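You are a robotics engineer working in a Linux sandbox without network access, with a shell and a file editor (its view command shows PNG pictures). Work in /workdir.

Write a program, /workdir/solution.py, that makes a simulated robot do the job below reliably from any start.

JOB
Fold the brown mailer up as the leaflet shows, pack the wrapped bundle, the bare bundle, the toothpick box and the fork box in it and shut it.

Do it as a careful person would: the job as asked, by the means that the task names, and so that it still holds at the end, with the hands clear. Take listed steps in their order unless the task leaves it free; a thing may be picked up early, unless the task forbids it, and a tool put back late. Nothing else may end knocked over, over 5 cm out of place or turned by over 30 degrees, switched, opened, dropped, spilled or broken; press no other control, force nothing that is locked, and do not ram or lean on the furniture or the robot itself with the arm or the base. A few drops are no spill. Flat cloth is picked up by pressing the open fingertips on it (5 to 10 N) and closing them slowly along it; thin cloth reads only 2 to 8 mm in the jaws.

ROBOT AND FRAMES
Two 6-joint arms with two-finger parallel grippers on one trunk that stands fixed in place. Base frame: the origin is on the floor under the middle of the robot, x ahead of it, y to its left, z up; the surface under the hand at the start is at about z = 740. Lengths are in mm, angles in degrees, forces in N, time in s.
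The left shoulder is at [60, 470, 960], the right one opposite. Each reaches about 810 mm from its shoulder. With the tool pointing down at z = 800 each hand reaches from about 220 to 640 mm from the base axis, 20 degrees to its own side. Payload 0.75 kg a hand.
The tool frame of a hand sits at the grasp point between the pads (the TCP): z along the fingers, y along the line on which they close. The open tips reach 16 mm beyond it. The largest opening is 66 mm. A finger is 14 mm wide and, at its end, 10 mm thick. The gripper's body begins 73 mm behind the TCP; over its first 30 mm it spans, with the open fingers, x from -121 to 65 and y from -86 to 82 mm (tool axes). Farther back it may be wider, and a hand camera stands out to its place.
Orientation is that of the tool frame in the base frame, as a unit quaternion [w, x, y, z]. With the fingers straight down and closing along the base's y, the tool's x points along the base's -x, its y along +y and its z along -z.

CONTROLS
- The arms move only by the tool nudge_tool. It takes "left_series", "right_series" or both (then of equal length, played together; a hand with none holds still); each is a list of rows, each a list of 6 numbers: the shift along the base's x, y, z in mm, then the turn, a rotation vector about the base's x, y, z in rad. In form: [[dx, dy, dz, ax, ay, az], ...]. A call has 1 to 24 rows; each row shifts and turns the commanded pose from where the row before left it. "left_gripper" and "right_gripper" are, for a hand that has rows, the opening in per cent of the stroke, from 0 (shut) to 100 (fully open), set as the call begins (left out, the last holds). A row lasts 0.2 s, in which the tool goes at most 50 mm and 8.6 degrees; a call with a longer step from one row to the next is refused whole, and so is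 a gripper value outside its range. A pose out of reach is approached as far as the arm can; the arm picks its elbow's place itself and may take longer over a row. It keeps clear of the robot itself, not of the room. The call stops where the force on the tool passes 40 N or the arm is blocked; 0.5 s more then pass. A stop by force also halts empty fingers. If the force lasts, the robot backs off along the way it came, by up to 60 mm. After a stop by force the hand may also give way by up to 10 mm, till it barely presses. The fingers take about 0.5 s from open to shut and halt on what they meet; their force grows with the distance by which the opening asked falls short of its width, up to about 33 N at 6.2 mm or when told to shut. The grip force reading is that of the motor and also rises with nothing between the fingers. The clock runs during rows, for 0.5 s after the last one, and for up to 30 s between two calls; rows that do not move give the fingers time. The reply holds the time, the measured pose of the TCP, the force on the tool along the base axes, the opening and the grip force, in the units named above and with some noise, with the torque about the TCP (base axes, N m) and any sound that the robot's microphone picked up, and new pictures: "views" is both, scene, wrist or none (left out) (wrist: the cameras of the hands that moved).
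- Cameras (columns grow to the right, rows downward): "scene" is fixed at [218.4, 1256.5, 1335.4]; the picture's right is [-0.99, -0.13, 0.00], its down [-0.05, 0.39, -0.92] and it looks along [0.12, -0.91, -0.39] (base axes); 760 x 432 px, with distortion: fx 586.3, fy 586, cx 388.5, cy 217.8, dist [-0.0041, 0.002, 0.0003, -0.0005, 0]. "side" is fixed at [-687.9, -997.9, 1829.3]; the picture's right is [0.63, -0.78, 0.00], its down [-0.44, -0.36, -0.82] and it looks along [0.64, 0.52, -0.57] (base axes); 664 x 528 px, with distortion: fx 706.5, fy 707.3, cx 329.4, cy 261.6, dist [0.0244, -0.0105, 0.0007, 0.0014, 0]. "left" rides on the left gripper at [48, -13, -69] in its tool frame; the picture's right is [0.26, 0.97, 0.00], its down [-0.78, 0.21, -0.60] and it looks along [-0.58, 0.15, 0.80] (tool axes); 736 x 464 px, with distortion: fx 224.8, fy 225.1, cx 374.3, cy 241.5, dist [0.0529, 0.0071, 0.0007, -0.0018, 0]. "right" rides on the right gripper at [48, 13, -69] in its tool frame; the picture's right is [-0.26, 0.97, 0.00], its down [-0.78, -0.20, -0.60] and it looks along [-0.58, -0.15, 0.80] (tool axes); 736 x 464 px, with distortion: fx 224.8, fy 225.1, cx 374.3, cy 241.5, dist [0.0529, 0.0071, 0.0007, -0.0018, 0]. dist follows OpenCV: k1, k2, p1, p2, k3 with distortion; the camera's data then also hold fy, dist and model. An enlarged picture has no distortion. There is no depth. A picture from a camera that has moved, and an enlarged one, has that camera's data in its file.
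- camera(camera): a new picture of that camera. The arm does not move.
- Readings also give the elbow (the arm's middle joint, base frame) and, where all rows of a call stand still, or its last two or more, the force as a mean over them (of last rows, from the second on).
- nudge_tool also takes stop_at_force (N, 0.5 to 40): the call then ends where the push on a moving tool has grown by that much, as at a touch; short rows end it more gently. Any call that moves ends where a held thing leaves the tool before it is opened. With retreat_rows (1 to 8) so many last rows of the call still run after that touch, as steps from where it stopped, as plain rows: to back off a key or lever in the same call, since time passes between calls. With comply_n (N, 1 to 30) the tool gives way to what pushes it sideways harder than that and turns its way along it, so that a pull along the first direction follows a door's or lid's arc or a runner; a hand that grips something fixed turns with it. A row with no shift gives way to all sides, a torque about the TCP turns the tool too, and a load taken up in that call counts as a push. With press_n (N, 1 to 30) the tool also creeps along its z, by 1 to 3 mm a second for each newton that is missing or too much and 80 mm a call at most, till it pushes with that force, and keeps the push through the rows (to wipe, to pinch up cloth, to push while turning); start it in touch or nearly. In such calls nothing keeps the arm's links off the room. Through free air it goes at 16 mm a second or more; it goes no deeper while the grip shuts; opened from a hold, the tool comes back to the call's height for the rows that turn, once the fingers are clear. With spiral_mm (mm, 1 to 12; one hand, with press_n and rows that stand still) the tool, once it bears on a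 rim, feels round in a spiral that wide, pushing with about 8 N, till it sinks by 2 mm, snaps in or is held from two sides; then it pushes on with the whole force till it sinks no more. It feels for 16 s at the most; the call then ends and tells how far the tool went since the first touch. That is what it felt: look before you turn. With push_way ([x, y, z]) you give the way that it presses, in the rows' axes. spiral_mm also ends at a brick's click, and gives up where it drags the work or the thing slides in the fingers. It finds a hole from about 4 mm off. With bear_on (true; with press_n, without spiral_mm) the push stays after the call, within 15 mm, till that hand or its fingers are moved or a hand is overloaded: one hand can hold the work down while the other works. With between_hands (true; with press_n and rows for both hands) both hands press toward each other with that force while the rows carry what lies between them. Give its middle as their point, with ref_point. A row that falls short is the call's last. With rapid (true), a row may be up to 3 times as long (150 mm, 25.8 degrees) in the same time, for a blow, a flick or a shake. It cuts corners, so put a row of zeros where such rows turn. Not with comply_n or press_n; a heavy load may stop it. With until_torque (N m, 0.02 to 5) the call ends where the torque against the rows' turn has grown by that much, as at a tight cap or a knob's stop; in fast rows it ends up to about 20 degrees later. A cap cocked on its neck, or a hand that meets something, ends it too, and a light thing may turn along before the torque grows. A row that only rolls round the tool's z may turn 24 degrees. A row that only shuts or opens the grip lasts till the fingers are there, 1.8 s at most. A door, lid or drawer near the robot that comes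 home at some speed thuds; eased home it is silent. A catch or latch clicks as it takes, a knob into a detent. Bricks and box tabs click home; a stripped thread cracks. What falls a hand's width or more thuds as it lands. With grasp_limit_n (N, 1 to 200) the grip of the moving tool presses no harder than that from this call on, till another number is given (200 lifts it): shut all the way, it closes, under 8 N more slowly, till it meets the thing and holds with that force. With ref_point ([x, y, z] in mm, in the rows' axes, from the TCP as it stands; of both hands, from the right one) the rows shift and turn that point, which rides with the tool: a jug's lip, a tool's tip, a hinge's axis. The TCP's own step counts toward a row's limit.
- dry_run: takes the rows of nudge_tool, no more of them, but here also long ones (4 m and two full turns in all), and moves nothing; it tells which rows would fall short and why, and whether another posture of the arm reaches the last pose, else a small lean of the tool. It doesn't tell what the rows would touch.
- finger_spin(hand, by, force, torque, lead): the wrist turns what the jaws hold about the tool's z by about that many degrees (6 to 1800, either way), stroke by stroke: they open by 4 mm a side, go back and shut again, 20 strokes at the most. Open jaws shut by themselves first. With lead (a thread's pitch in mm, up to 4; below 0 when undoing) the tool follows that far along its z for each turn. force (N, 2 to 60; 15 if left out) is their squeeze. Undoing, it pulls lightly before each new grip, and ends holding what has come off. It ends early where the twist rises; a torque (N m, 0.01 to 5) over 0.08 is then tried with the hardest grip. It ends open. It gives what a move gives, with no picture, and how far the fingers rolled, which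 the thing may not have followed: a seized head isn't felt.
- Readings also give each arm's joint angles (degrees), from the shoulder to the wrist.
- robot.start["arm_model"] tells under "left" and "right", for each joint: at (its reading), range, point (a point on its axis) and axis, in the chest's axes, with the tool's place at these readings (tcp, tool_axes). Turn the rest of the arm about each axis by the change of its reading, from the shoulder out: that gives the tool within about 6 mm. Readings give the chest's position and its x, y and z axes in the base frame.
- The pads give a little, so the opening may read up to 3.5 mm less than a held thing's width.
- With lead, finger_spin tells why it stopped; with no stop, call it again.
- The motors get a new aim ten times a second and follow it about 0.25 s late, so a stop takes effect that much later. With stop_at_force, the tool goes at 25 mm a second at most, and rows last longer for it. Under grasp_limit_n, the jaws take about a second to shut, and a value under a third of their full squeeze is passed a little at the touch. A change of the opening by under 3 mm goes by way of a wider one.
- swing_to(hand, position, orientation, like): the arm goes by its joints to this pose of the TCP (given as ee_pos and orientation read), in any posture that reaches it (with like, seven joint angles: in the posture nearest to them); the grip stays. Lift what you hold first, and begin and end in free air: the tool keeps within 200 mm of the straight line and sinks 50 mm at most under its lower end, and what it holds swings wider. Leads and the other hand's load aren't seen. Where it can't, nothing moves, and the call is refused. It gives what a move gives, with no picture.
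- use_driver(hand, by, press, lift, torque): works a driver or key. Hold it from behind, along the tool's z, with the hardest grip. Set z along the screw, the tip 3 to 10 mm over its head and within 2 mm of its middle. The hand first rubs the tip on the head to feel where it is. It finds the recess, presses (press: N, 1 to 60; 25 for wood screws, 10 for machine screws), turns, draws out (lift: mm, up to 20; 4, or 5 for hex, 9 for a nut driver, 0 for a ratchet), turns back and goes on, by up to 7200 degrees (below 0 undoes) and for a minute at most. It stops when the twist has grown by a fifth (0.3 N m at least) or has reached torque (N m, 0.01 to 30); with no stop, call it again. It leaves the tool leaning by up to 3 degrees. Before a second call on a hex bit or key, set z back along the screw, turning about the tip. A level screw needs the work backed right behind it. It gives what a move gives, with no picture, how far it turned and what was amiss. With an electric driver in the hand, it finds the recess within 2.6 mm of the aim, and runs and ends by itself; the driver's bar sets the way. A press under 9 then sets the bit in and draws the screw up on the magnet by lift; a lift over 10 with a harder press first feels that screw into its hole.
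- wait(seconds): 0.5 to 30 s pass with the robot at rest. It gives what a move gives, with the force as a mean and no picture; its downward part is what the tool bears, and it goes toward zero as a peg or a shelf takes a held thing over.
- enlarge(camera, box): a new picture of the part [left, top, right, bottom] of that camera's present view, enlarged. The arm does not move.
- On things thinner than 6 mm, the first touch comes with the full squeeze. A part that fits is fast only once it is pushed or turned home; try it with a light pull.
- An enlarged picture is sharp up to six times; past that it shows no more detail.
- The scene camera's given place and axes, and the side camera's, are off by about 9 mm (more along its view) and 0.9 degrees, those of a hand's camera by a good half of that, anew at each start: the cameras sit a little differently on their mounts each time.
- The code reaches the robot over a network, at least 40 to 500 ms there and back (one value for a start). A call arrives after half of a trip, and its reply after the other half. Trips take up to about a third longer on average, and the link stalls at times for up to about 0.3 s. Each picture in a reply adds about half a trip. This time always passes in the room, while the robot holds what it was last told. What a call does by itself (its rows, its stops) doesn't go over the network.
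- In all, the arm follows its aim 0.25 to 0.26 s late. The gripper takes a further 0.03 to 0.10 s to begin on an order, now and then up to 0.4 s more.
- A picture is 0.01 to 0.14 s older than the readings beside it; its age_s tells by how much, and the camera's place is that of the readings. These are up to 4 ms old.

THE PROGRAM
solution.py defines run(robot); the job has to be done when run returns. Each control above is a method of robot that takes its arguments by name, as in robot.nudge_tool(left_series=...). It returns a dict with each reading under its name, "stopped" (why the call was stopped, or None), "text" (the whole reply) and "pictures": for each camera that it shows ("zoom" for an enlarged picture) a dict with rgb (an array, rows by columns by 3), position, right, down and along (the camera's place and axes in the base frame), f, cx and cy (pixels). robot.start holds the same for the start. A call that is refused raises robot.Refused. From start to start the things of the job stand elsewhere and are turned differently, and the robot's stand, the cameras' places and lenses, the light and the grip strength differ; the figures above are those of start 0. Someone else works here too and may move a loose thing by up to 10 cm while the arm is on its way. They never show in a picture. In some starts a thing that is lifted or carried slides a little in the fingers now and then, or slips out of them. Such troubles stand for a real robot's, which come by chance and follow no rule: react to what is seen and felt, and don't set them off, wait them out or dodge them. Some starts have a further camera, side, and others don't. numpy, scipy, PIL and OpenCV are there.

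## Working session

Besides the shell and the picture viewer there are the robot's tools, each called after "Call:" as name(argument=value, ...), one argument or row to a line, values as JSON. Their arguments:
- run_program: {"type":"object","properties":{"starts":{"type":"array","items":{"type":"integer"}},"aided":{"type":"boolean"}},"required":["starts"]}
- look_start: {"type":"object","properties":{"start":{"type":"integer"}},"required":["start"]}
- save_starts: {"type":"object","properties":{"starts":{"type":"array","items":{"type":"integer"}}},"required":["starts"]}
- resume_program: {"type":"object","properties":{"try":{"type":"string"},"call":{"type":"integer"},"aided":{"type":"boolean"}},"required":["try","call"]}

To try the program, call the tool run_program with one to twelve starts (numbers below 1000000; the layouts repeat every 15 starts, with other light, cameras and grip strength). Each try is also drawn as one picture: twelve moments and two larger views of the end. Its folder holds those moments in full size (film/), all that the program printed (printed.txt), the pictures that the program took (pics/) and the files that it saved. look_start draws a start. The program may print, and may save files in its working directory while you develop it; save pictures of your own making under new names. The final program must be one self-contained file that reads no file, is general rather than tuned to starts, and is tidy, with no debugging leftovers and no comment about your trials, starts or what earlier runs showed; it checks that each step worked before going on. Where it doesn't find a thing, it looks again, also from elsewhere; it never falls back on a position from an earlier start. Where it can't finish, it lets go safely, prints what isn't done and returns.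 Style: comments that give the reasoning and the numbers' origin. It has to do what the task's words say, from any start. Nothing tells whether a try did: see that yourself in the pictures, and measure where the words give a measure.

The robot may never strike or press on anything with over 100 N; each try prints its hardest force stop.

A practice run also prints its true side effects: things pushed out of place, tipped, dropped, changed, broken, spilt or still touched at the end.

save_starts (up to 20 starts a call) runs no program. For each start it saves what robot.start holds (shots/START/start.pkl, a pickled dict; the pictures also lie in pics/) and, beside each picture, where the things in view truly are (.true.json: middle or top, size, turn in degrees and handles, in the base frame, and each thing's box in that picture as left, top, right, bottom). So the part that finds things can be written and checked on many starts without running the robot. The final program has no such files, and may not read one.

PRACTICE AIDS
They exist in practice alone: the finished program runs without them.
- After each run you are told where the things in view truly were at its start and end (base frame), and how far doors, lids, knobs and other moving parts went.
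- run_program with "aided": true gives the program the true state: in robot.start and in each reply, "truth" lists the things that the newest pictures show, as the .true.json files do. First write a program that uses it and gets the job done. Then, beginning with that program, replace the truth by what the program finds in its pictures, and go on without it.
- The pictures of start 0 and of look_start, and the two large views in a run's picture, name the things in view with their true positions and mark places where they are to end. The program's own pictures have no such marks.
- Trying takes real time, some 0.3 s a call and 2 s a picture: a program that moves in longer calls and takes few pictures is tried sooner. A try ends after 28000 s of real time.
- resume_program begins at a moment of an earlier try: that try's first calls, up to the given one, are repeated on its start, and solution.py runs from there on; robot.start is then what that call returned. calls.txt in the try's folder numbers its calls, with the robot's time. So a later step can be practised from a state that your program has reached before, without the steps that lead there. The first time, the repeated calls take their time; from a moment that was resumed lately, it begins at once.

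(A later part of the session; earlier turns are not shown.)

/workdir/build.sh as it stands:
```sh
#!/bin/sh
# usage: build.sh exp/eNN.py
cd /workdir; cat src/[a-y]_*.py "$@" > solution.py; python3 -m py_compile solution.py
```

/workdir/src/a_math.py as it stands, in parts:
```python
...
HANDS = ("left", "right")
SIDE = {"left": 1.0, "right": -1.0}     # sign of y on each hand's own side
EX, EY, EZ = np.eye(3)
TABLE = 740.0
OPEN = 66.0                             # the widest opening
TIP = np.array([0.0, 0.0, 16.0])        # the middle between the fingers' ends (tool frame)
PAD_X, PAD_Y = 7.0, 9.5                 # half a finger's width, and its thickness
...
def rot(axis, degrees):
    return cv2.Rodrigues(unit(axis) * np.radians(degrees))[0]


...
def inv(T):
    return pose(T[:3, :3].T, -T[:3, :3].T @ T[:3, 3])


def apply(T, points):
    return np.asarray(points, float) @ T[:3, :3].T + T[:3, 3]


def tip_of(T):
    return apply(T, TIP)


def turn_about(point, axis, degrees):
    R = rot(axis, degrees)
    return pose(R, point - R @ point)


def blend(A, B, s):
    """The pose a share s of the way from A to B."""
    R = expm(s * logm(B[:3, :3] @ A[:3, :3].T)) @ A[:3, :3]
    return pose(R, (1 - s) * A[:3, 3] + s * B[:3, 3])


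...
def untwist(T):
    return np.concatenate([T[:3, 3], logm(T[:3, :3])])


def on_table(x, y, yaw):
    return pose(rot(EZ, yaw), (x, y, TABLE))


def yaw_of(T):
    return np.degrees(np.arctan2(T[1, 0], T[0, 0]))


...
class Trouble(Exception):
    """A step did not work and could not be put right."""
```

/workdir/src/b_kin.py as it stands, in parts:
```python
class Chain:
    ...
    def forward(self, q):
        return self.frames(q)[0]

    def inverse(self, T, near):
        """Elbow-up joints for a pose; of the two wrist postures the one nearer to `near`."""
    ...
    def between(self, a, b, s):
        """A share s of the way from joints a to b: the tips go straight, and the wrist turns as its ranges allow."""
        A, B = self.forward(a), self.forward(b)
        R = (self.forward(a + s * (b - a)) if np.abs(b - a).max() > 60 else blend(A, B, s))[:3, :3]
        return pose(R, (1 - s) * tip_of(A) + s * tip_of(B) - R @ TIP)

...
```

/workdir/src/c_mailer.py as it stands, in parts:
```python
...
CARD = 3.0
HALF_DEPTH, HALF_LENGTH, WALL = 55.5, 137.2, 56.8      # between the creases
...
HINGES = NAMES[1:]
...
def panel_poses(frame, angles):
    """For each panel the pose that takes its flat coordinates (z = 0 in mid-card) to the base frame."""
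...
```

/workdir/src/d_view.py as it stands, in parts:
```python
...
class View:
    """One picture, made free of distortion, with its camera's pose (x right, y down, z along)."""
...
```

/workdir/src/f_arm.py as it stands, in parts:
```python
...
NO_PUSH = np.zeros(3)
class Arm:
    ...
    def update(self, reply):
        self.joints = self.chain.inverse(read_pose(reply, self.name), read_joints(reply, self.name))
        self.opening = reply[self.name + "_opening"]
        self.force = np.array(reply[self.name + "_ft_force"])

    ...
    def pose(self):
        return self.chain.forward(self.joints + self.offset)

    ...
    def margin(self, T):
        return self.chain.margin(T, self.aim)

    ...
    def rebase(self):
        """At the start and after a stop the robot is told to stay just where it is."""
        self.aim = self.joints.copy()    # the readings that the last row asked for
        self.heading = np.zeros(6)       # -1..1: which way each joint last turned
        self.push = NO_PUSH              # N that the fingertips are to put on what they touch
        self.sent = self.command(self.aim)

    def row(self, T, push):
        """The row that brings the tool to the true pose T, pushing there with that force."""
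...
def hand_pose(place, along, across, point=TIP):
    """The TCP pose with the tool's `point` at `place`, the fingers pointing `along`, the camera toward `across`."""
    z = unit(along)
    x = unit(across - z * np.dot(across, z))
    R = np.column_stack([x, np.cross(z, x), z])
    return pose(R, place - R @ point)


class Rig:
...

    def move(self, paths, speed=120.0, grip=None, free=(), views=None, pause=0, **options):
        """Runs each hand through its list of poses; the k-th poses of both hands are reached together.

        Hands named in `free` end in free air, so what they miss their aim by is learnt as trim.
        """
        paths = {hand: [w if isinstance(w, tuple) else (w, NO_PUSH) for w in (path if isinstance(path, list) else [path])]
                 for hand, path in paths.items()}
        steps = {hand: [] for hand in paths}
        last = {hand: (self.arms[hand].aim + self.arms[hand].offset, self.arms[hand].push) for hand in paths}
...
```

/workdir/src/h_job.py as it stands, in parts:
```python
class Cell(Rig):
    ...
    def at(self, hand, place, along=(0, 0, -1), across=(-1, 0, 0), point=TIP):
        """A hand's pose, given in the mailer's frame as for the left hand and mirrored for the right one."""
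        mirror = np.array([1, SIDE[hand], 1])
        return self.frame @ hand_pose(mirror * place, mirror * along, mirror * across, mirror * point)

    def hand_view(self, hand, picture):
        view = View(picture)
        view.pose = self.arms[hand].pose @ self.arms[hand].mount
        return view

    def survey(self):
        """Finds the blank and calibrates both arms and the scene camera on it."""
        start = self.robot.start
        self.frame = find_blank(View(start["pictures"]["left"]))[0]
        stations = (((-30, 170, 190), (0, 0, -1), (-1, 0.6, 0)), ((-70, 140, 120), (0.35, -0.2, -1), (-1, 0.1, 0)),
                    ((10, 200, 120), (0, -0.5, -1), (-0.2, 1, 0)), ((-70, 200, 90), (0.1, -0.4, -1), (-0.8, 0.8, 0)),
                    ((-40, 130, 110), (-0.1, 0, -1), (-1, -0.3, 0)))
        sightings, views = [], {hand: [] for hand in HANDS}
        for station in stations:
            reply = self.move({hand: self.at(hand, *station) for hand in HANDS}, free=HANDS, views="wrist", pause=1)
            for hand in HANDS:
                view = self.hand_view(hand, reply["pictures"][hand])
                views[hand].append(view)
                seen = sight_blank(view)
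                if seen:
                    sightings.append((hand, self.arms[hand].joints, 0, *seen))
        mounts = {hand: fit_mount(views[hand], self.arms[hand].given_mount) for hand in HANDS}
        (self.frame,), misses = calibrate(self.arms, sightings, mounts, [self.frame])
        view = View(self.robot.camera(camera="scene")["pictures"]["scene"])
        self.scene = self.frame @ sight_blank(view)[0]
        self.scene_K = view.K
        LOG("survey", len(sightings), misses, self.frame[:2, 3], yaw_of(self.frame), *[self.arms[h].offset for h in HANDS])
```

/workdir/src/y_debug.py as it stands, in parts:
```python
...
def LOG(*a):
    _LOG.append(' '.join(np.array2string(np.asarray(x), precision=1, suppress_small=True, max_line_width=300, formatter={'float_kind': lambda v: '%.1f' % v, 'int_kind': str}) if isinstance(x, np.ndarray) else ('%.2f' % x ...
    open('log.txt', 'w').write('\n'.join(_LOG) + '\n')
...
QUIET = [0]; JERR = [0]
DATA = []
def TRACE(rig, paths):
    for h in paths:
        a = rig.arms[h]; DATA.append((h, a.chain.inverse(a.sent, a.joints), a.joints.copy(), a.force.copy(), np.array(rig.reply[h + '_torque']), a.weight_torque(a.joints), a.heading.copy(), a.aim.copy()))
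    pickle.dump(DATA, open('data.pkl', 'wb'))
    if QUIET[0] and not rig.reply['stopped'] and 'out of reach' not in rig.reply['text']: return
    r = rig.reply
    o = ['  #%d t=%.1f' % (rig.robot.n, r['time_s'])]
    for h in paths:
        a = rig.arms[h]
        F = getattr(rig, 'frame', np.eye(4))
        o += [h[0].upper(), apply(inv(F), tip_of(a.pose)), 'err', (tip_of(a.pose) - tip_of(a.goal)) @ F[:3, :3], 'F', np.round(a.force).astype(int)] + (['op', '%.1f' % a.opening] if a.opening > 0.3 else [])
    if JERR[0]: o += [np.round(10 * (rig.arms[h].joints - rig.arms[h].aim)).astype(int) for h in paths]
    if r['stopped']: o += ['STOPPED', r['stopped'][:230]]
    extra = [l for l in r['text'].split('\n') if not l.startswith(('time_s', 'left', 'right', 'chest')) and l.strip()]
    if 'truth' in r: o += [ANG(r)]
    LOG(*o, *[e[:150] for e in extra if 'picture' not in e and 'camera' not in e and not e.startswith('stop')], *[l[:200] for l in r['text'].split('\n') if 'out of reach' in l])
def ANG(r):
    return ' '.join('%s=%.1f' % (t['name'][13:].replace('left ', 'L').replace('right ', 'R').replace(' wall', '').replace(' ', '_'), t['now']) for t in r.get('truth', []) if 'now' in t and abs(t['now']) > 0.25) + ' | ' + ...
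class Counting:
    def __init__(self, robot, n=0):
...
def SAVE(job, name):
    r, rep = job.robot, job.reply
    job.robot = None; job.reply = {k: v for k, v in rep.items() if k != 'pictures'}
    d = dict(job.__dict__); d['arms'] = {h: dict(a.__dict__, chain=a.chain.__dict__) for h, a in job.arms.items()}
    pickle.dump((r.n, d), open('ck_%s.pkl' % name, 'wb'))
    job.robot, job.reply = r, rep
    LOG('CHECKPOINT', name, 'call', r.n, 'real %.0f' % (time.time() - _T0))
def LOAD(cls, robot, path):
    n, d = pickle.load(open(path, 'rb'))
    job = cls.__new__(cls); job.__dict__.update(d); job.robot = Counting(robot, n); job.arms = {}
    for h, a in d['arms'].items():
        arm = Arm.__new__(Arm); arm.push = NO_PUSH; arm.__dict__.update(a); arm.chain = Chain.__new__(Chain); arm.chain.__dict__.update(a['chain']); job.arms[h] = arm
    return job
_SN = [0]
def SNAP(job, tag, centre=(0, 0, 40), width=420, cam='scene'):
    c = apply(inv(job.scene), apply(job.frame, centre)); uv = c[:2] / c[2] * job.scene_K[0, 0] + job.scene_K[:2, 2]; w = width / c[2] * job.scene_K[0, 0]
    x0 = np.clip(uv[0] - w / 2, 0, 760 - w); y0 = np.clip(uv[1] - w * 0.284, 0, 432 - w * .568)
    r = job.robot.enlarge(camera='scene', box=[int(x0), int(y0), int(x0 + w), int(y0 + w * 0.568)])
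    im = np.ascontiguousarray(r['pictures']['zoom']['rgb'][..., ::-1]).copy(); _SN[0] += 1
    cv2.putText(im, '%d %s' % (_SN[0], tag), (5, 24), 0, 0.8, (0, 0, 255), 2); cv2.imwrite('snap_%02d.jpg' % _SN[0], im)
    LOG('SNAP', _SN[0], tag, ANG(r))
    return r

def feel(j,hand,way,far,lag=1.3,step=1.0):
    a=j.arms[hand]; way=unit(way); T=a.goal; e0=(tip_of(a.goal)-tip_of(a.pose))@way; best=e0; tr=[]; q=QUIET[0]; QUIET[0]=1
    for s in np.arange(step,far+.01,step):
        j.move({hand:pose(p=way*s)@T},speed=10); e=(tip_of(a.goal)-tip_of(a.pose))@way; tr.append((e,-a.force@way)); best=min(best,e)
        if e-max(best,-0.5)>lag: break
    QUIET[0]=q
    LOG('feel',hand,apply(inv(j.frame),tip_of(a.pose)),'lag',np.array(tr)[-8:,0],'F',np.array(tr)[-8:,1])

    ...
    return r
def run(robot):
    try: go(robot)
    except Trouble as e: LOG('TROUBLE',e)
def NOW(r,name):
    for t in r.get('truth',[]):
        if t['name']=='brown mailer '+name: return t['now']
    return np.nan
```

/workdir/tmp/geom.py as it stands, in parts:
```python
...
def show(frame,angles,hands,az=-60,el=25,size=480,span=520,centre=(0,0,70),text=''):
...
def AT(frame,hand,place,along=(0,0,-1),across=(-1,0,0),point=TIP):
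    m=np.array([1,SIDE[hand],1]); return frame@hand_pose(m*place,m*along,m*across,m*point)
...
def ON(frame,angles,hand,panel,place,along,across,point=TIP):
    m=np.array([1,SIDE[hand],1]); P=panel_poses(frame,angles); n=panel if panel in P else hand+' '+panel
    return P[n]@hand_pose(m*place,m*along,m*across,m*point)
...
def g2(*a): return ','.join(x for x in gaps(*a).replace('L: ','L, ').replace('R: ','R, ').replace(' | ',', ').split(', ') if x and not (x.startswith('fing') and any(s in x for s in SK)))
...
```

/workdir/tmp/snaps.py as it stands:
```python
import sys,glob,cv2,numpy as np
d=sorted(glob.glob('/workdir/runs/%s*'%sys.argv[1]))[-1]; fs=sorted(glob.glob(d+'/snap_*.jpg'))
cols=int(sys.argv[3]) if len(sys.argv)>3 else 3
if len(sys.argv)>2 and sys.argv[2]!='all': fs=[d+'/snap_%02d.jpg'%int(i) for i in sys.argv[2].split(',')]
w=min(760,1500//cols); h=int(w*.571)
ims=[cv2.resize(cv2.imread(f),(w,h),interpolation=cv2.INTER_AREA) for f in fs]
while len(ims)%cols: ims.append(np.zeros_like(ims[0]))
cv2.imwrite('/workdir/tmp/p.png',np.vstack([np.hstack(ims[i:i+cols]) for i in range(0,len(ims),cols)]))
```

```bash
cd /workdir
python3 - <<'E'
import re
s=open('/workdir/src/f_arm.py').read()
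old=s[s.index('    def move(self, paths'):]
new='''    def move(self, paths, speed=120.0, grip=None, free=(), pause=0, **options):
        """Runs each hand through its list of poses, or of (pose, push); the k-th ones are reached together.

        Hands named in `free` end in free air, so what they miss their aim by is learnt as trim.
        """
        paths = {hand: [w if isinstance(w, tuple) else (w, NO_PUSH) for w in (path if isinstance(path, list) else [path])]
                 for hand, path in paths.items()}
        for hand, arm in self.arms.items():
            paths.setdefault(hand, [(arm.goal, arm.push)])
        steps = {hand: [] for hand in HANDS}
        last = {hand: (arm.aim + arm.offset, arm.push) for hand, arm in self.arms.items()}
        for k in range(max(map(len, paths.values()))):
            goal, rows = {}, 1
            for hand, path in paths.items():
                chain, (T, push), (q, pushed) = self.arms[hand].chain, path[min(k, len(path) - 1)], last[hand]
                if chain.margin(T, q) < 0:
                    raise Trouble(f"the {hand} arm does not reach far enough")
                goal[hand] = chain.inverse(T, q), push
                # A row lasts 0.2 s. One degree counts as 5 mm, which leaves the lag's share room within a row's limits.
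                change = untwist(inv(chain.forward(q)) @ T)
                turn = max(np.degrees(np.linalg.norm(change[3:])), np.abs(goal[hand][0] - q)[3:].max() * 0.8)
                rows = max(rows, max(np.linalg.norm(change[:3]), 5 * turn) / (0.2 * speed), np.linalg.norm(push - pushed) / 3)
            count = int(np.ceil(rows - 0.05))
            for hand in HANDS:
                (a, push_a), (b, push_b) = last[hand], goal[hand]
                steps[hand] += [(self.arms[hand].chain.between(a, b, s), push_a + s * (push_b - push_a))
                                for s in np.arange(1, count + 1) / count]
            last = goal
        for hand in HANDS:
            steps[hand] += [steps[hand][-1]] * pause
        for first in range(0, len(steps["left"]), 24):
            call = {hand + "_series": [self.arms[hand].row(*step) for step in steps[hand][first:first + 24]] for hand in HANDS}
            if first == 0:
                call.update({hand + "_gripper": float(np.clip(100 * mm / OPEN, 0, 100)) for hand, mm in (grip or {}).items()})
            self.take(self.robot.nudge_tool(**call, **options))
            TRACE(self, paths)
            short = [hand for hand in HANDS if self.reply["stopped"] or hand + " hand out of reach" in self.reply["text"]]
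            for hand in short:
                self.arms[hand].rebase()
            if short:
                raise Halt(self.reply["stopped"] or f"the {short[0]} arm fell short")
        for hand in free:
            arm = self.arms[hand]
            arm.trim += 0.6 * np.clip(arm.aim - arm.joints, -0.6, 0.6)

    def take(self, reply):
        self.reply = reply
        for arm in self.arms.values():
            arm.update(reply)
        return reply

    def wait(self, seconds):
        for part in np.diff([*range(0, seconds, 30), seconds]):
            self.take(self.robot.wait(seconds=float(part)))

    def set_grip(self, hand, mm):
        """The fingers take up to a second, delays included; rows that stand still give them that time."""
        self.move({}, grip={hand: mm}, pause=3)

    def back_off(self, hand, mm):
        """The pose that far back along the fingers."""
        return self.arms[hand].goal @ pose(p=(0, 0, -mm))
'''
s=s.replace(old,new)
open('/workdir/src/f_arm.py','w').write(s)
s=open('/workdir/src/a_math.py').read()
s+='''

class Halt(Trouble):
    """The robot stopped a move."""
'''
open('/workdir/src/a_math.py','w').write(s)
s=open('/workdir/src/h_job.py').read()
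s=s.replace('''            reply = self.move({hand: self.at(hand, *station) for hand in HANDS}, free=HANDS, views="wrist", pause=1)
            for hand in HANDS:
                view = self.hand_view(hand, reply["pictures"][hand])''','''            self.move({hand: self.at(hand, *station) for hand in HANDS}, free=HANDS, pause=1)
            for hand in HANDS:
                view = self.hand_view(hand)''')
s=s.replace('''    def hand_view(self, hand, picture):
        view = View(picture)''','''    def on(self, hand, panel, angles, place, along, across, point=TIP, frame=None):
        """The same in the flat coordinates of a panel, with the creases at these angles."""
        mirror = np.array([1, SIDE[hand], 1])
        poses = panel_poses(self.frame if frame is None else frame, {**self.angles, **angles})
        return poses[panel] @ hand_pose(mirror * place, mirror * along, mirror * across, mirror * point)

    def hand_view(self, hand):
        view = View(self.take(self.robot.camera(camera=hand))["pictures"][hand])''')
open('/workdir/src/h_job.py','w').write(s)
E
cat > src/i_walls.py <<'E'


FACE = np.array([PAD_X, 0, TIP[2]])      # the lower edge of the shut fingers' face on the camera's side


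def tilted(frame, degrees):
    """The floor's frame when it is raised about the back crease."""
    return frame @ turn_about(np.array([HALF_DEPTH, 0, CARD / 2]), EY, degrees)


def steps(first, last, size):
    return np.linspace(first, last, max(1, int(np.ceil(abs(last - first) / size))) + 1)[1:]


class Walls(Cell):
    def hold_down(self, hand, T, force=15.0):
        """Sets the shut fingers on the card at the pose T and presses."""
        self.move({hand: pose(p=25 * EZ) @ T}, grip={hand: 0}, free=[hand])
        self.move({hand: [T, (T, -force * EZ)]}, speed=30)

    def lift_edge(self, hand, holder, crease, radius, push):
        """Lifts a flat panel's cut edge by friction. `crease` lies on the table with x from that edge to the crease.

        Returns the function that gives both hands' places for an angle.
        """
        way, held = crease[:3, 0], self.arms[holder].goal
        press = self.arms[holder].push
        level = [0.0]

        def finger(x, z, lean, up=0.0):
            return crease @ hand_pose((x, 0, z + level[0]), (np.tan(np.radians(lean)), 0, -1), EX, FACE - up * EZ)

        def arc(angles, force, lean=None, rise=0.0, up=0.0):
            poses = [finger(-radius * np.cos(np.radians(a)), radius * np.sin(np.radians(a)),
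                            0.8 * min(a, 30) if lean is None else lean, up) for a in angles]
            return {hand: [(T, force * way + rise * EZ) for T in poses], holder: [(held, press - 0.6 * force * way)]}

        def butt(lean):
            self.move({hand: [finger(-radius - 7, 0, lean), (finger(-radius - 7, 0, lean), -3 * EZ)], holder: [(held, press)]}, speed=20)
            level[0] = np.clip(apply(self.arms[hand].pose, FACE)[2] - TABLE, -4, 4)
            self.move({hand: [(finger(-radius, 0, lean), -2 * EZ)]}, speed=15)
            self.move(arc([0], push, lean, -1), speed=10)

        def ahead():
            return (tip_of(self.arms[hand].pose) - tip_of(self.arms[hand].goal)) @ way
        for _ in range(4):
            self.move({hand: finger(-radius - 8, 6, -8)}, speed=60, grip={hand: 0}, free=[hand])
            butt(-8)
            rise = np.degrees(np.arange(1, 6) * 2.8 / radius)
            self.move(arc(rise, push, -8), speed=10)
            self.move(arc(rise[1:2], push, -8), speed=15)
            self.move({hand: [arc(rise[1:2], 0, -8)[hand][0], finger(-radius - 7, 6, 0)], holder: [(held, press)]}, speed=15)
            butt(0)
            before = ahead()
            self.move(arc(steps(0, 10, 2), push, rise=1), speed=15)
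            LOG("lift", level[0], before, ahead(), ANG(self.reply))
            if ahead() - before < 6:
                return arc
            self.move({hand: [arc([10], 0)[hand][0], finger(-radius - 12, 35, 0)], holder: [(held, press)]}, speed=40)
        raise Trouble("an edge keeps slipping off the finger")

    def raise_front_edge(self):
        self.move({"right": self.at("right", (-120, 100, 90), across=EX)}, grip={"right": 0})
        self.hold_down("left", self.at("left", (103, 35, CARD)))
        self.move({"right": self.at("right", (-128, 35, 50), across=EX)})
        arc = self.lift_edge("right", "left", self.frame @ pose(p=(HALF_DEPTH, -35, 0)), HALF_DEPTH + 112, 6.0)
        self.move(arc(steps(10, 25, 5), 6.0, rise=2), speed=40)
        self.move(arc(steps(25, 66, 5), 3.0, rise=2, up=6), speed=40)
        self.wait(20)
        self.move(arc(steps(66, 34, 5), 1.0, up=6), speed=40)
        self.move({"right": pose(p=self.frame[:3, :3] @ (-22, 0, -5)) @ self.arms["right"].goal}, speed=25)

    def fold_front_wall(self):
        flat, tilt = self.frame, self.angles["back"]
        home = on_table(360, flat[1, 3], 3)

        def grip(angle, frame, x=-86.0):
            return self.on("right", "front", {"front": angle}, (x, 85, 0), (1, -0.15, 0), EY, frame=frame)
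        raised = tilted(flat, tilt)
        slant = raised @ turn_about(np.array([-99.0, 0, CARD / 2]), EY, 8) @ inv(raised)
        self.move({"right": slant @ grip(0, raised, -132)}, grip={"right": 44}, free=["right"])
        self.move({"right": slant @ grip(0, raised)}, speed=60)
        self.set_grip("right", 0)
        LOG("pinch", self.arms["right"].opening, ANG(self.reply))
        self.move({"left": [self.arms["left"].goal, self.back_off("left", 50), self.at("left", (0, 230, 170))]})
        self.move({"right": [grip(a, raised) for a in steps(8, 40, 8)]}, speed=50)
        SNAP(self, "40")
        self.move({"right": [grip(40 + 40 * s, tilted(flat, tilt * (1 - s))) for s in steps(0, 1, 0.2)]}, speed=50)
        SNAP(self, "80")
        self.move({"right": [grip(80 + 25 * s, blend(flat, home, s)) for s in steps(0, 1, 0.2)]}, speed=50)
        self.frame = home
        self.move({"right": [(grip(a, home), -6 * EZ) for a in steps(105, 135, 6)]}, speed=50)
        SNAP(self, "135")
        self.wait(40)
        self.move({"right": [grip(a, home) for a in steps(135, 82, 8)]}, speed=50)
        self.set_grip("right", 24)
        self.move({"right": self.back_off("right", 60)})

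    def fold_back_wall(self):
        def grip(angle, y=102.0):
            return self.on("left", "tuck", {"back": angle}, (242, y, 0), -EY, EX)
        rest = self.angles["back"]
        self.hold_down("right", self.at("right", (0, 25, CARD), (0.25, 0, -1), EX))
        self.move({"left": [grip(rest + 25, 200), grip(rest, 145)]}, grip={"left": 56}, free=["left"])
        self.move({"left": grip(rest)}, speed=60)
        self.set_grip("left", 0)
        SNAP(self, "pinched", (50, 0, 80), 560)
        self.move({"left": [grip(a) for a in steps(rest, 90, 6)]}, speed=60)
        SNAP(self, "90", (50, 0, 80), 560)
        self.move({"left": [(grip(90), -8 * EZ)], "right": [self.arms["right"].goal]}, speed=60)
        self.move({"right": [self.back_off("right", 70), self.at("right", (-60, 260, 130), across=(0, 1, 0))]})
        self.move({"left": [(grip(a), -8 * EZ) for a in steps(90, 136, 6)]}, speed=60)
        SNAP(self, "136", (50, 0, 80), 560)
        self.wait(40)
        self.move({"left": [(grip(a), -4 * EZ) for a in steps(136, 82, 6)]}, speed=60)
        self.move({"left": grip(82)})
        self.set_grip("left", 50)
        self.move({"left": self.back_off("left", 60)})
E
python3 - <<'E'
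s=open('/workdir/src/y_debug.py').read()
s=s[:s.index('def feel(')]+'''
def run(robot):
    try: go(robot)
    except Trouble as e:
        LOG('TROUBLE',e)
        if JOB: SNAP(JOB[0],'trouble',(0,0,60),560)
JOB=[]
TRUE={}
def short(n): return n[13:].replace('wall top','top').replace(' wall','').replace('lid wing','wing').replace('tuck flap','tuck')
def NOTE(r):
    for t in r.get('truth',[]):
        if 'now' in t and t['name'].startswith('brown mailer '): TRUE[short(t['name'])]=t['now']
def true_pose(r):
    T={t['name']:t for t in r['truth']}; m=T['brown mailer']
    A=[(0,0)]; B=[m['centre'][:2]]
    for n,p in {'left outer wall':(0,137.2),'right outer wall':(0,-137.2),'front wall':(-55.5,0),'back wall':(55.5,0)}.items():
        if 'brown mailer '+n in T: A.append(p); B.append(T['brown mailer '+n]['pivot'][:2])
    A=np.array(A,float);B=np.array(B,float); a=A-A.mean(0); b=B-B.mean(0); y0=np.radians((m['yaw']+180)%180-90); w=8000
    yaw=np.arctan2((a[:,0]*b[:,1]-a[:,1]*b[:,0]).sum()+w*np.sin(y0),(a*b).sum()+w*np.cos(y0)); R=rot(EZ,np.degrees(yaw))
    return pose(R,np.append(B.mean(0)-R[:2,:2]@A.mean(0),740))
def PEEK(j,frame=True):
    r=j.reply; NOTE(r); j.angles.update({k:v for k,v in TRUE.items() if k in HINGES})
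    if frame:
        F=true_pose(r); d=inv(j.frame)@F; j.frame=F
        LOG('PEEK moved',d[:2,3],'%.1f'%yaw_of(d),ANG(r))
    else: LOG('PEEK',ANG(r))
'''
s=s.replace("def ANG(r):\n","def ANG(r):\n    NOTE(r)\n")
s=s.replace("    pickle.dump(DATA, open('data.pkl', 'wb'))\n","    NOTE(rig.reply)\n")
s=s.replace("    return job\n","    JOB.append(job); TRUE.update(job.angles)\n    return job\n")
s=s.replace("    r = job.robot.enlarge(camera='scene', box=[int(x0), int(y0), int(x0 + w), int(y0 + w * 0.568)])","    r = job.take(job.robot.enlarge(camera='scene', box=[int(x0), int(y0), int(x0 + w), int(y0 + w * 0.568)]))")
s=s.replace("    LOG('SNAP', _SN[0], tag, ANG(r))","    LOG('SNAP', _SN[0], tag, ANG(r), *[x for h,a in job.arms.items() for x in (h[0].upper(), (tip_of(a.pose)-tip_of(a.goal))@job.frame[:3,:3], 'op%.1f'%a.opening)])")
open('/workdir/src/y_debug.py','w').write(s)
E
cat > exp/e17.py <<'E'


def go(robot):
    j=LOAD(Walls,robot,'/workdir/runs/007_start4/ck_survey.pkl'); QUIET[0]=1
    j.raise_front_edge(); PEEK(j,False); SAVE(j,'A')
    j.fold_front_wall(); PEEK(j); SNAP(j,'B'); SAVE(j,'B')
E
./build.sh exp/e17.py
```

```text
(no output)
```

Call:
resume_program(
  try="007_start4",
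  call=6,
  aided=true,
)

```text
start 4: the program crashed; ended at 95 s after 24 calls; force stops 0; side effects: sample box back is still touched; picture: runs/030_start4/film.png
truly, at the start (base frame, mm): brown mailer middle [379.0, 57.0, 741.0], turned -99.0 degrees; wrapped bundle middle [453.0, 365.0, 750.0], turned -85.0 degrees; brown mailer inside top [383.0, 56.0, 743.0], turned -99.0 degrees; bare bundle middle [526.0, -305.0, 750.0], turned -96.0 degrees; toothpick box middle [355.0, 471.0, 750.0], turned -35.0 degrees; fork box middle [414.0, -402.0, 750.0], turned -6.0 degrees; brown mailer right wall top middle [347.0, -138.0, 741.0], turned to 0.0 degrees (shut 90.0, open 0.0); brown mailer right inner wall middle [342.0, -169.0, 741.0], turned to 0.0 degrees (shut 90.0, open 0.0); brown mailer right outer wall middle [352.0, -107.0, 741.0], turned to 0.0 degrees (shut 90.0, open 0.0); brown mailer left front ear middle [323.0, 226.0, 741.0], turned to -0.0 degrees (shut 90.0, open 0.0); brown mailer left outer wall middle [406.0, 221.0, 741.0], turned to 0.0 degrees (shut 90.0, open 0.0); brown mailer right front ear middle [272.0, -86.0, 741.0], turned to -0.0 degrees (shut 90.0, open 0.0); brown mailer left wall top middle [411.0, 252.0, 741.0], turned to 0.0 degrees (shut 90.0, open 0.0); brown mailer left inner wall middle [416.0, 283.0, 741.0], turned to 0.0 degrees (shut 90.0, open 0.0); brown mailer right back ear middle [435.0, -113.0, 741.0], turned to 0.0 degrees (shut 90.0, open 0.0); brown mailer left back ear middle [486.0, 200.0, 741.0], turned to 0.0 degrees (shut 90.0, open 0.0)
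truly, at the end (base frame, mm): brown mailer middle [389.0, 55.0, 773.0], turned -99.0 degrees; wrapped bundle middle [453.0, 365.0, 750.0], turned -85.0 degrees; brown mailer inside top [393.0, 54.0, 772.0], turned -99.0 degrees; bare bundle middle [526.0, -305.0, 750.0], turned -96.0 degrees; toothpick box middle [355.0, 471.0, 750.0], turned -35.0 degrees; fork box middle [414.0, -402.0, 750.0], turned -6.0 degrees; brown mailer back wall middle [463.0, 43.0, 742.0], turned to 33.3 degrees (shut 90.0, open 0.0); brown mailer lid middle [545.0, 30.0, 742.0], turned to 1.1 degrees (shut 90.0, open 0.0); brown mailer right front ear middle [297.0, -91.0, 819.0], turned to -0.0 degrees (shut 90.0, open 0.0); brown mailer front wall middle [321.0, 65.0, 820.0], turned to 1.4 degrees (shut 90.0, open 0.0); brown mailer left back ear middle [486.0, 200.0, 742.0], turned to 0.1 degrees (shut 90.0, open 0.0); brown mailer left lid wing middle [568.0, 175.0, 742.0], turned to 0.3 degrees (shut 90.0, open 0.0); brown mailer tuck flap middle [623.0, 18.0, 743.0], turned to -0.0 degrees (shut 90.0, open 0.0); brown mailer right outer wall middle [364.0, -109.0, 773.0], turned to 0.1 degrees (shut 90.0, open 0.0); brown mailer left outer wall middle [415.0, 219.0, 773.0], turned to 0.1 degrees (shut 90.0, open 0.0); brown mailer right wall top middle [359.0, -141.0, 773.0], turned to -0.0 degrees (shut 90.0, open 0.0)
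truly, parts that move: brown mailer right wall top turns from 90 (shut) to 0 (open) degrees: 0 at the start, 0 to 0 on the way, -0 at the end; brown mailer right inner wall turns from 90 (shut) to 0 (open) degrees: 0 at the start, 0 to 0 on the way, 0 at the end; brown mailer right outer wall turns from 90 (shut) to 0 (open) degrees: 0 at the start, 0 to 0.1 on the way, 0.1 at the end; brown mailer left front ear turns from 90 (shut) to 0 (open) degrees: -0 at the start, -0 to -0 on the way, -0 at the end; brown mailer left outer wall turns from 90 (shut) to 0 (open) degrees: 0 at the start, 0 to 0.1 on the way, 0.1 at the end; brown mailer right front ear turns from 90 (shut) to 0 (open) degrees: -0 at the start, -0 to -0 on the way, -0 at the end; brown mailer left wall top turns from 90 (shut) to 0 (open) degrees: 0 at the start, 0 to 0 on the way, -0 at the end; brown mailer left inner wall turns from 90 (shut) to 0 (open) degrees: 0 at the start, 0 to 0 on the way, 0 at the end
Traceback (most recent call last):
  File "solution.py", line 955, in run
    try: go(robot)
         ~~^^^^^^^
  File "solution.py", line 984, in go
    j.fold_front_wall(); PEEK(j); SNAP(j,'B'); SAVE(j,'B')
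    ~~~~~~~~~~~~~~~~~^^
  File "solution.py", line 853, in fold_front_wall
    self.move({"right": slant @ grip(0, raised)}, speed=60)
    ~~~~~~~~~^^^^^^^^^^^^^^^^^^^^^^^^^^^^^^^^^^^^^^^^^^^^^^
  File "solution.py", line 656, in move
    raise Halt(self.reply["stopped"] or f"the {short[0]} arm fell short")
<run_path>.Halt: the right arm fell short

During handling of the above exception, another exception occurred:

Traceback (most recent call last):
  File "solution.py", line 958, in run
    if JOB: SNAP(JOB[0],'trouble',(0,0,60),560)
            ~~~~^^^^^^^^^^^^^^^^^^^^^^^^^^^^^^^
  File "solution.py", line 947, in SNAP
    r = job.take(job.robot.enlarge(camera='scene', box=[int(x0), int(y0), int(x0 + w), int(y0 + w * 0.568)]))
  File "solution.py", line 664, in take
    arm.update(reply)
    ~~~~~~~~~~^^^^^^^
  File "solution.py", line 551, in update
    self.joints = self.chain.inverse(read_pose(reply, self.name), read_joints(reply, self.name))
                                     ~~~~~~~~~^^^^^^^^^^^^^^^^^^
  File "solution.py", line 63, in read_pose
    w, x, y, z = reply[hand + "_orientation"]
                 ~~~~~^^^^^^^^^^^^^^^^^^^^^^^
KeyError: 'left_orientation'
```

```bash
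cd /workdir; cat runs/030_start4/log.txt | cut -c1-700; python3 - <<'E'
s=open('/workdir/src/f_arm.py').read()
s=s.replace('''        self.reply = reply
        for arm in self.arms.values():
            arm.update(reply)
        return reply
''','''        self.reply = reply
        for arm in self.arms.values():
            arm.update(reply)
''')
open('/workdir/src/f_arm.py','w').write(s)
s=open('/workdir/src/h_job.py').read()
s=s.replace('View(self.take(self.robot.camera(camera=hand))["pictures"][hand])','View(self.robot.camera(camera=hand)["pictures"][hand])')
open('/workdir/src/h_job.py','w').write(s)
s=open('/workdir/src/y_debug.py').read()
s=s.replace("r = job.take(job.robot.enlarge(camera='scene', box=[int(x0), int(y0), int(x0 + w), int(y0 + w * 0.568)]))","r = job.robot.enlarge(camera='scene', box=[int(x0), int(y0), int(x0 + w), int(y0 + w * 0.568)])")
open('/workdir/src/y_debug.py','w').write(s)
E
```

```text
lift 2.23 -0.28 1.33 back=8.8 front=2.5 lid=0.5 | 381,56,751/-9/9
PEEK back=33.4 front=1.4 lid=1.1 Llid_wing=0.3 | 389,55,773/-9/34
CHECKPOINT A call 27 real 77
  #29 t=95.1 R [-84.6 -84.4 95.9] err [-20.9 0.6 18.0] F [-3 0 6] op 43.5 L [103.1 35.3 2.5] err [0.1 0.3 -0.5] F [-1 2 15] back=33.3 lid=1.1 front=1.4 Llid_wing=0.3 | 389,55,773/-9/34 right hand out of reach, approached as far as the arm can: row 3 (row 3: the arm would meet the robot's body; short by 12.0 mm and 0.0 degrees)
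TROUBLE the right arm fell short
```

```bash
cd /workdir; python3 - <<'E'
s=open('/workdir/src/i_walls.py').read()
s=s.replace("CARD / 2]), EY, 8) @ inv(raised)","CARD / 2]), EY, 22) @ inv(raised)")
s=s.replace('''grip(0, raised, -132)}, grip={"right": 44}''','''grip(0, raised, -128)}, grip={"right": 56}''')
s=s.replace("steps(8, 40, 8)","steps(22, 40, 8)")
open('/workdir/src/i_walls.py','w').write(s)
E
cat > exp/e17.py <<'E'


def go(robot):
    j=LOAD(Walls,robot,'/workdir/runs/030_start4/ck_A.pkl'); QUIET[0]=1
    j.fold_front_wall(); PEEK(j); SNAP(j,'B'); SAVE(j,'B')
E
./build.sh exp/e17.py; grep -n "" runs/030_start4/calls.txt | tail -6
```

```text
25:25 83.7 s wait
26:26 87.2 s nudge_tool
27:27 89.0 s nudge_tool
28:28 93.8 s nudge_tool
29:29 95.1 s nudge_tool
30:30 95.2 s enlarge
```

Call:
resume_program(
  try="030_start4",
  call=27,
  aided=true,
)

```text
start 4: the program ran to its end; ended at 112 s after 10 calls; force stops 0; side effects: sample box front is still touched; picture: runs/031_start4/film.png
truly, at the start (base frame, mm): brown mailer middle [379.0, 57.0, 741.0], turned -99.0 degrees; wrapped bundle middle [453.0, 365.0, 750.0], turned -85.0 degrees; brown mailer inside top [383.0, 56.0, 743.0], turned -99.0 degrees; bare bundle middle [526.0, -305.0, 750.0], turned -96.0 degrees; toothpick box middle [355.0, 471.0, 750.0], turned -35.0 degrees; fork box middle [414.0, -402.0, 750.0], turned -6.0 degrees; brown mailer right wall top middle [347.0, -138.0, 741.0], turned to 0.0 degrees (shut 90.0, open 0.0); brown mailer right inner wall middle [342.0, -169.0, 741.0], turned to 0.0 degrees (shut 90.0, open 0.0); brown mailer right outer wall middle [352.0, -107.0, 741.0], turned to 0.0 degrees (shut 90.0, open 0.0); brown mailer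 left front ear middle [323.0, 226.0, 741.0], turned to -0.0 degrees (shut 90.0, open 0.0); brown mailer left outer wall middle [406.0, 221.0, 741.0], turned to 0.0 degrees (shut 90.0, open 0.0); brown mailer right front ear middle [272.0, -86.0, 741.0], turned to -0.0 degrees (shut 90.0, open 0.0); brown mailer left wall top middle [411.0, 252.0, 741.0], turned to 0.0 degrees (shut 90.0, open 0.0); brown mailer left inner wall middle [416.0, 283.0, 741.0], turned to 0.0 degrees (shut 90.0, open 0.0); brown mailer right back ear middle [435.0, -113.0, 741.0], turned to 0.0 degrees (shut 90.0, open 0.0); brown mailer left back ear middle [486.0, 200.0, 741.0], turned to 0.0 degrees (shut 90.0, open 0.0)
truly, at the end (base frame, mm): brown mailer middle [362.0, 57.0, 743.0], turned -88.0 degrees; wrapped bundle middle [453.0, 365.0, 750.0], turned -85.0 degrees; brown mailer inside top [366.0, 57.0, 745.0], turned -88.0 degrees; bare bundle middle [526.0, -305.0, 750.0], turned -96.0 degrees; toothpick box middle [355.0, 471.0, 750.0], turned -35.0 degrees; fork box middle [414.0, -402.0, 750.0], turned -6.0 degrees; brown mailer right front ear middle [319.0, -103.0, 771.0], turned to 0.0 degrees (shut 90.0, open 0.0); brown mailer front wall middle [313.0, 55.0, 773.0], turned to 102.4 degrees (shut 90.0, open 0.0); brown mailer right outer wall middle [368.0, -109.0, 743.0], turned to 0.7 degrees (shut 90.0, open 0.0); brown mailer right wall top middle [369.0, -141.0, 744.0], turned to -0.0 degrees (shut 90.0, open 0.0); brown mailer right back ear middle [447.0, -98.0, 755.0], turned to 0.4 degrees (shut 90.0, open 0.0); brown mailer right inner wall middle [371.0, -172.0, 744.0], turned to -0.0 degrees (shut 90.0, open 0.0); brown mailer back wall middle [442.0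, 60.0, 756.0], turned to 31.7 degrees (shut 90.0, open 0.0); brown mailer left lid wing middle [508.0, 210.0, 798.0], turned to 0.3 degrees (shut 90.0, open 0.0); brown mailer left back ear middle [434.0, 218.0, 756.0], turned to 0.1 degrees (shut 90.0, open 0.0); brown mailer left inner wall middle [353.0, 286.0, 745.0], turned to -0.0 degrees (shut 90.0, open 0.0)
truly, parts that move: brown mailer right wall top turns from 90 (shut) to 0 (open) degrees: 0 at the start, 0 to 0 on the way, -0 at the end; brown mailer right inner wall turns from 90 (shut) to 0 (open) degrees: 0 at the start, 0 to 0 on the way, -0 at the end; brown mailer right outer wall turns from 90 (shut) to 0 (open) degrees: 0 at the start, 0 to 1 on the way, 0.7 at the end; brown mailer left front ear turns from 90 (shut) to 0 (open) degrees: -0 at the start, -0 to -0 on the way, -0 at the end; brown mailer left outer wall turns from 90 (shut) to 0 (open) degrees: 0 at the start, 0 to 1 on the way, 0.9 at the end; brown mailer right front ear turns from 90 (shut) to 0 (open) degrees: -0 at the start, -0 to -0 on the way, 0 at the end; brown mailer left wall top turns from 90 (shut) to 0 (open) degrees: 0 at the start, 0 to 0 on the way, -0 at the end; brown mailer left inner wall turns from 90 (shut) to 0 (open) degrees: 0 at the start, 0 to 0 on the way, -0 at the end
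```

```bash
cd /workdir; cat runs/031_start4/log.txt | cut -c1-500; python3 tmp/snaps.py 031 all 2
```

```text
pinch 2.80 back=26.0 lid=1.0 front=26.4 Router=0.7 Llid_wing=0.3 Louter=0.9 | 387,54,766/-9/26
SNAP 1 40 front=34.5 Router=0.9 Louter=0.9 Rback_ear=0.3 | 389,57,776/-9/37 L [-0.9 1.1 -2.1] op0.2 R [2.6 0.4 6.4] op2.7
SNAP 2 80 front=77.5 Router=1.0 Rback_ear=0.4 back=32.3 | 380,58,743/-9/1 L [-1.4 1.3 -1.8] op0.2 R [-0.2 1.7 3.1] op2.7
TROUBLE the right arm does not reach far enough
SNAP 3 trouble front=102.4 Router=0.7 Rback_ear=0.4 back=31.7 Llid_wing=0.3 | 362,57,743/2/2 L [-1.4 1.9 -1.2] op0.2 R [2.1 0.6 3.8] op2.7
```

View /workdir/tmp/p.png

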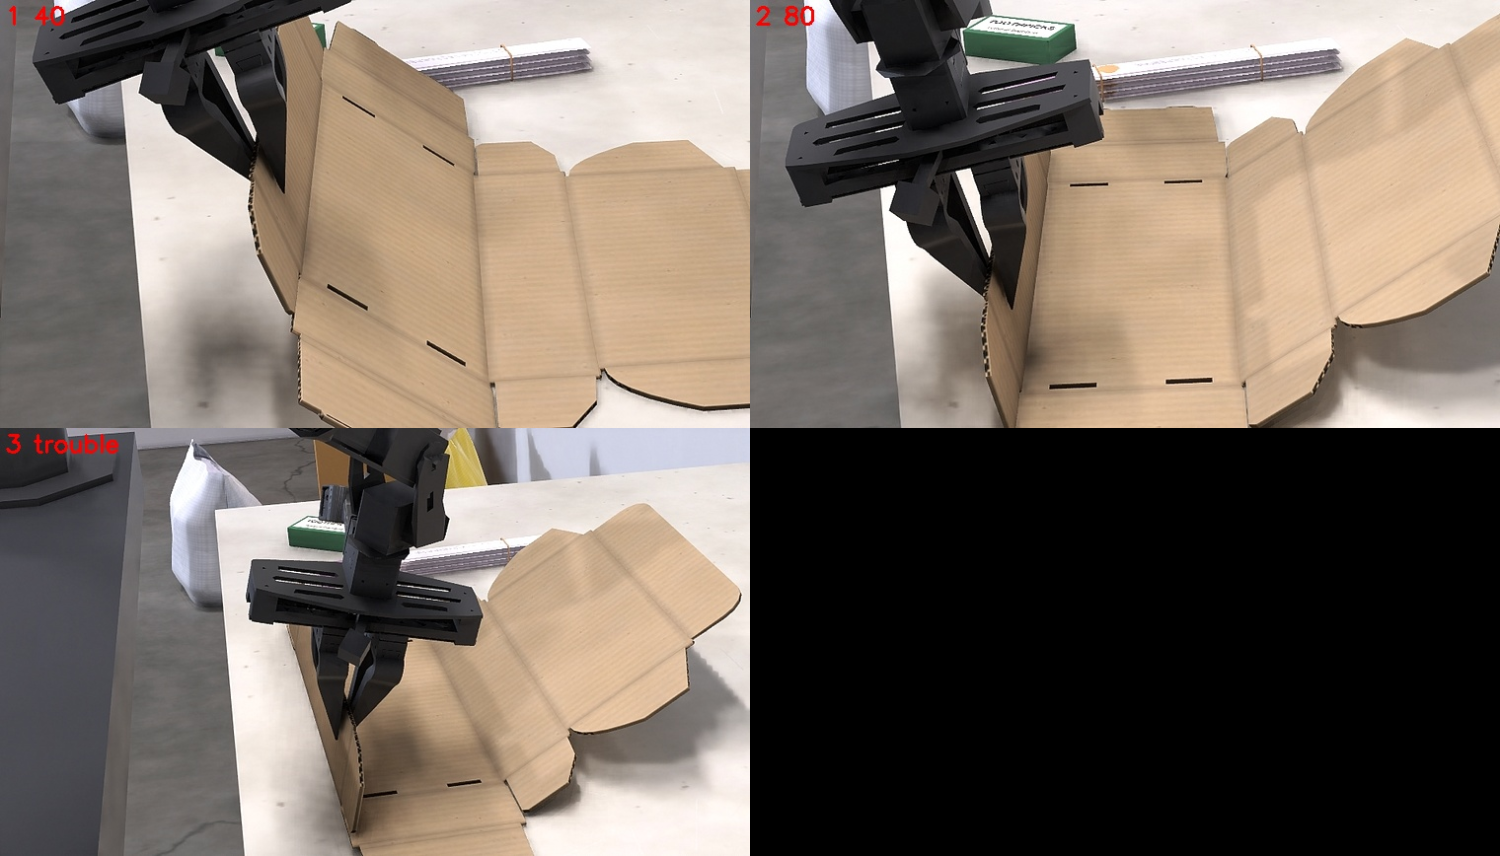

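```bash
cd /workdir; cat > tmp/t21.py <<'E'
exec(open('/workdir/tmp/geom.py').read())
SK=['/front','/tuck']
for side,Yp in ((0.15,85),(0.15,105),(0.3,85),(0.25,100)):
  print('side',side,Yp)
  for y,w in ((-15,11),(60,-13)):
    o=[]; F=on_table(382,y,w); H=on_table(358,y,0)
    for G,al in ((tilted(F,33),22),(tilted(F,33),40),(tilted(F,16),60),(F,80),(blend(F,H,.5),92),(H,105),(H,120),(H,130),(H,135),(H,82)):
        A={'front':al,'back':31}; T=ON(G,A,'right','front',(-86,Yp,0),(1,-side,0),(0,1,0)); q=CH['right'].inverse(T,Q0['right'])
        o.append('%d:m%.0f/q4 %d %s'%(al,CH['right'].margin(T,q),q[4],','.join(x for x in g2(G,A,{'right':(T,3)},12)[2:].split(',') if 'LIMIT' not in x)))
    print('  ',y,*o)
print()
for x,w in ((358,0),(358,5)):
  for y in (-15,60):
    F=on_table(x,y,w); q=np.array([20,60,60,90,80,100]); o=[]
    for th in (30,50,70,90,110,136):
        A={'front':77,'back':th}; T=ON(F,A,'left','tuck',(242,102,0),(0,-1,0),(1,0,0)); q=CH['left'].inverse(T,q)
        H={'left':(T,3 if th>31 else 56)}
        if th<=90: H['right']=(AT(F,'right',(0,25,3),(0.25,0,-1),(1,0,0)),0)
        o.append('%d:m%.0f %s'%(th,CH['left'].margin(T,q),g2(F,A,H,10)))
    print(x,y,w,*o)
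E
python3 tmp/t21.py
```

```text
side 0.15 85
   -15 22:m52/q4 22  40:m49/q4 33  60:m46/q4 31  80:m41/q4 31  92:m38/q4 44  105:m34/q4 55  120:m25/q4 72  130:m18/q4 84  135:m14/q4 89 rail/back 4,rail/table 25 82:m43/q4 32 
   60 22:m34/q4 53  40:m36/q4 51  60:m34/q4 48  80:m31/q4 44  92:m30/q4 49  105:m25/q4 62  120:m15/q4 79  130:m6/q4 91  135:m1/q4 98 rail/back 4,rail/table 25 82:m34/q4 41 
side 0.15 105
   -15 22:m54/q4 20  40:m51/q4 32  60:m48/q4 30  80:m43/q4 29  92:m40/q4 42  105:m36/q4 54  120:m27/q4 71  130:m20/q4 82  135:m16/q4 88 rail/right back ear 4,rail/table 25 82:m45/q4 30 
   60 22:m37/q4 51  40:m40/q4 48  60:m37/q4 45  80:m34/q4 42  92:m33/q4 46  105:m27/q4 60  120:m18/q4 77  130:m10/q4 89  135:m5/q4 95 rail/right back ear 4,rail/table 25 82:m36/q4 38 
side 0.3 85
   -15 22:m53/q4 11  40:m51/q4 25  60:m48/q4 23  80:m43/q4 24  92:m40/q4 37  105:m36/q4 48  120:m28/q4 66  130:m21/q4 77  135:m17/q4 82 rail/back 3,rail/table 21 82:m45/q4 21 
   60 22:m38/q4 42  40:m41/q4 38  60:m38/q4 35  80:m34/q4 31  92:m33/q4 37  105:m28/q4 53  120:m19/q4 70  130:m12/q4 82  135:m7/q4 87 rail/back 3,rail/table 21 82:m37/q4 29 
side 0.25 100
   -15 22:m52/q4 13  40:m52/q4 27  60:m49/q4 25  80:m44/q4 25  92:m41/q4 38  105:m37/q4 50  120:m28/q4 67  130:m21/q4 78  135:m17/q4 84 rail/right back ear 3,rail/table 23 82:m46/q4 23 
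   60 22:m39/q4 44  40:m42/q4 41  60:m39/q4 37  80:m35/q4 33  92:m35/q4 39  105:m29/q4 55  120:m20/q4 72  130:m12/q4 83  135:m8/q4 89 rail/right back ear 3,rail/table 23 82:m38/q4 31 

358 -15 0 30:m1 L,LIMIT 1 q=[ 18  69  58 101  76 112],rail/table 13,d405/table 16,R 50:m15 L,R 70:m27 L,R 90:m36 L,R 110:m39 L 136:m34 L
358 60 0 30:m5 L,LIMIT 5 q=[ 10  65  66  97  82 108],rail/table 13,d405/table 16,R 50:m18 L,R 70:m30 L,R 90:m38 L,R 110:m42 L 136:m35 L
358 -15 5 30:m7 L,LIMIT 7 q=[ 17  63  71 106  74 104],rail/table 13,d405/table 16,R 50:m20 L,R 70:m31 L,R 90:m38 L,R 110:m41 L 136:m34 L
358 60 5 30:m10 L,LIMIT 10 q=[  9  60  77 100  81 102],rail/table 13,d405/table 16,R 50:m22 L,R 70:m33 L,R 90:m41 L,R 110:m42 L 136:m32 L
```

```bash
cd /workdir; python3 - <<'E'
s=open('/workdir/src/i_walls.py').read()
s=s.replace("on_table(360, flat[1, 3], 3)","on_table(358, flat[1, 3], 5)")
s=s.replace("(x, 85, 0), (1, -0.15, 0)","(x, 95, 0), (1, -0.22, 0)")
s=s.replace("steps(105, 135, 6)","steps(105, 131, 6)").replace("steps(135, 82, 8)","steps(131, 80, 8)")
s=s.replace('''[grip(40 + 40 * s, tilted(flat, tilt * (1 - s))) for''','''[(grip(40 + 40 * s, tilted(flat, tilt * (1 - s))), -4 * EZ) for''')
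s=s.replace('''[grip(80 + 25 * s, blend(flat, home, s)) for''','''[(grip(80 + 25 * s, blend(flat, home, s)), -3 * EZ) for''')
s=s.replace('''        SNAP(self, "40")\n''','').replace('''        SNAP(self, "80")\n''','')
open('/workdir/src/i_walls.py','w').write(s)
E
cat > exp/e17.py <<'E'


def go(robot):
    j=LOAD(Walls,robot,'/workdir/runs/030_start4/ck_A.pkl'); QUIET[0]=1
    j.fold_front_wall(); PEEK(j); SAVE(j,'B')
    j.fold_back_wall(); PEEK(j); SNAP(j,'C',(50,0,80),560); SAVE(j,'C')
E
./build.sh exp/e17.py
cat > tmp/show.sh <<'E'
#!/bin/sh
# usage: show.sh [ids] [cols]  -> log and snaps of the newest run
cd /workdir; d=$(ls -d runs/* | tail -1); echo $d; cut -c1-${W:-420} $d/log.txt | tail -${N:-60}; grep -A12 Traceback $d/printed.txt | tail -8; python3 tmp/snaps.py $(basename $d) ${1:-all} ${2:-3} 2>/dev/null
E
chmod +x tmp/show.sh
```

```text
(no output)
```

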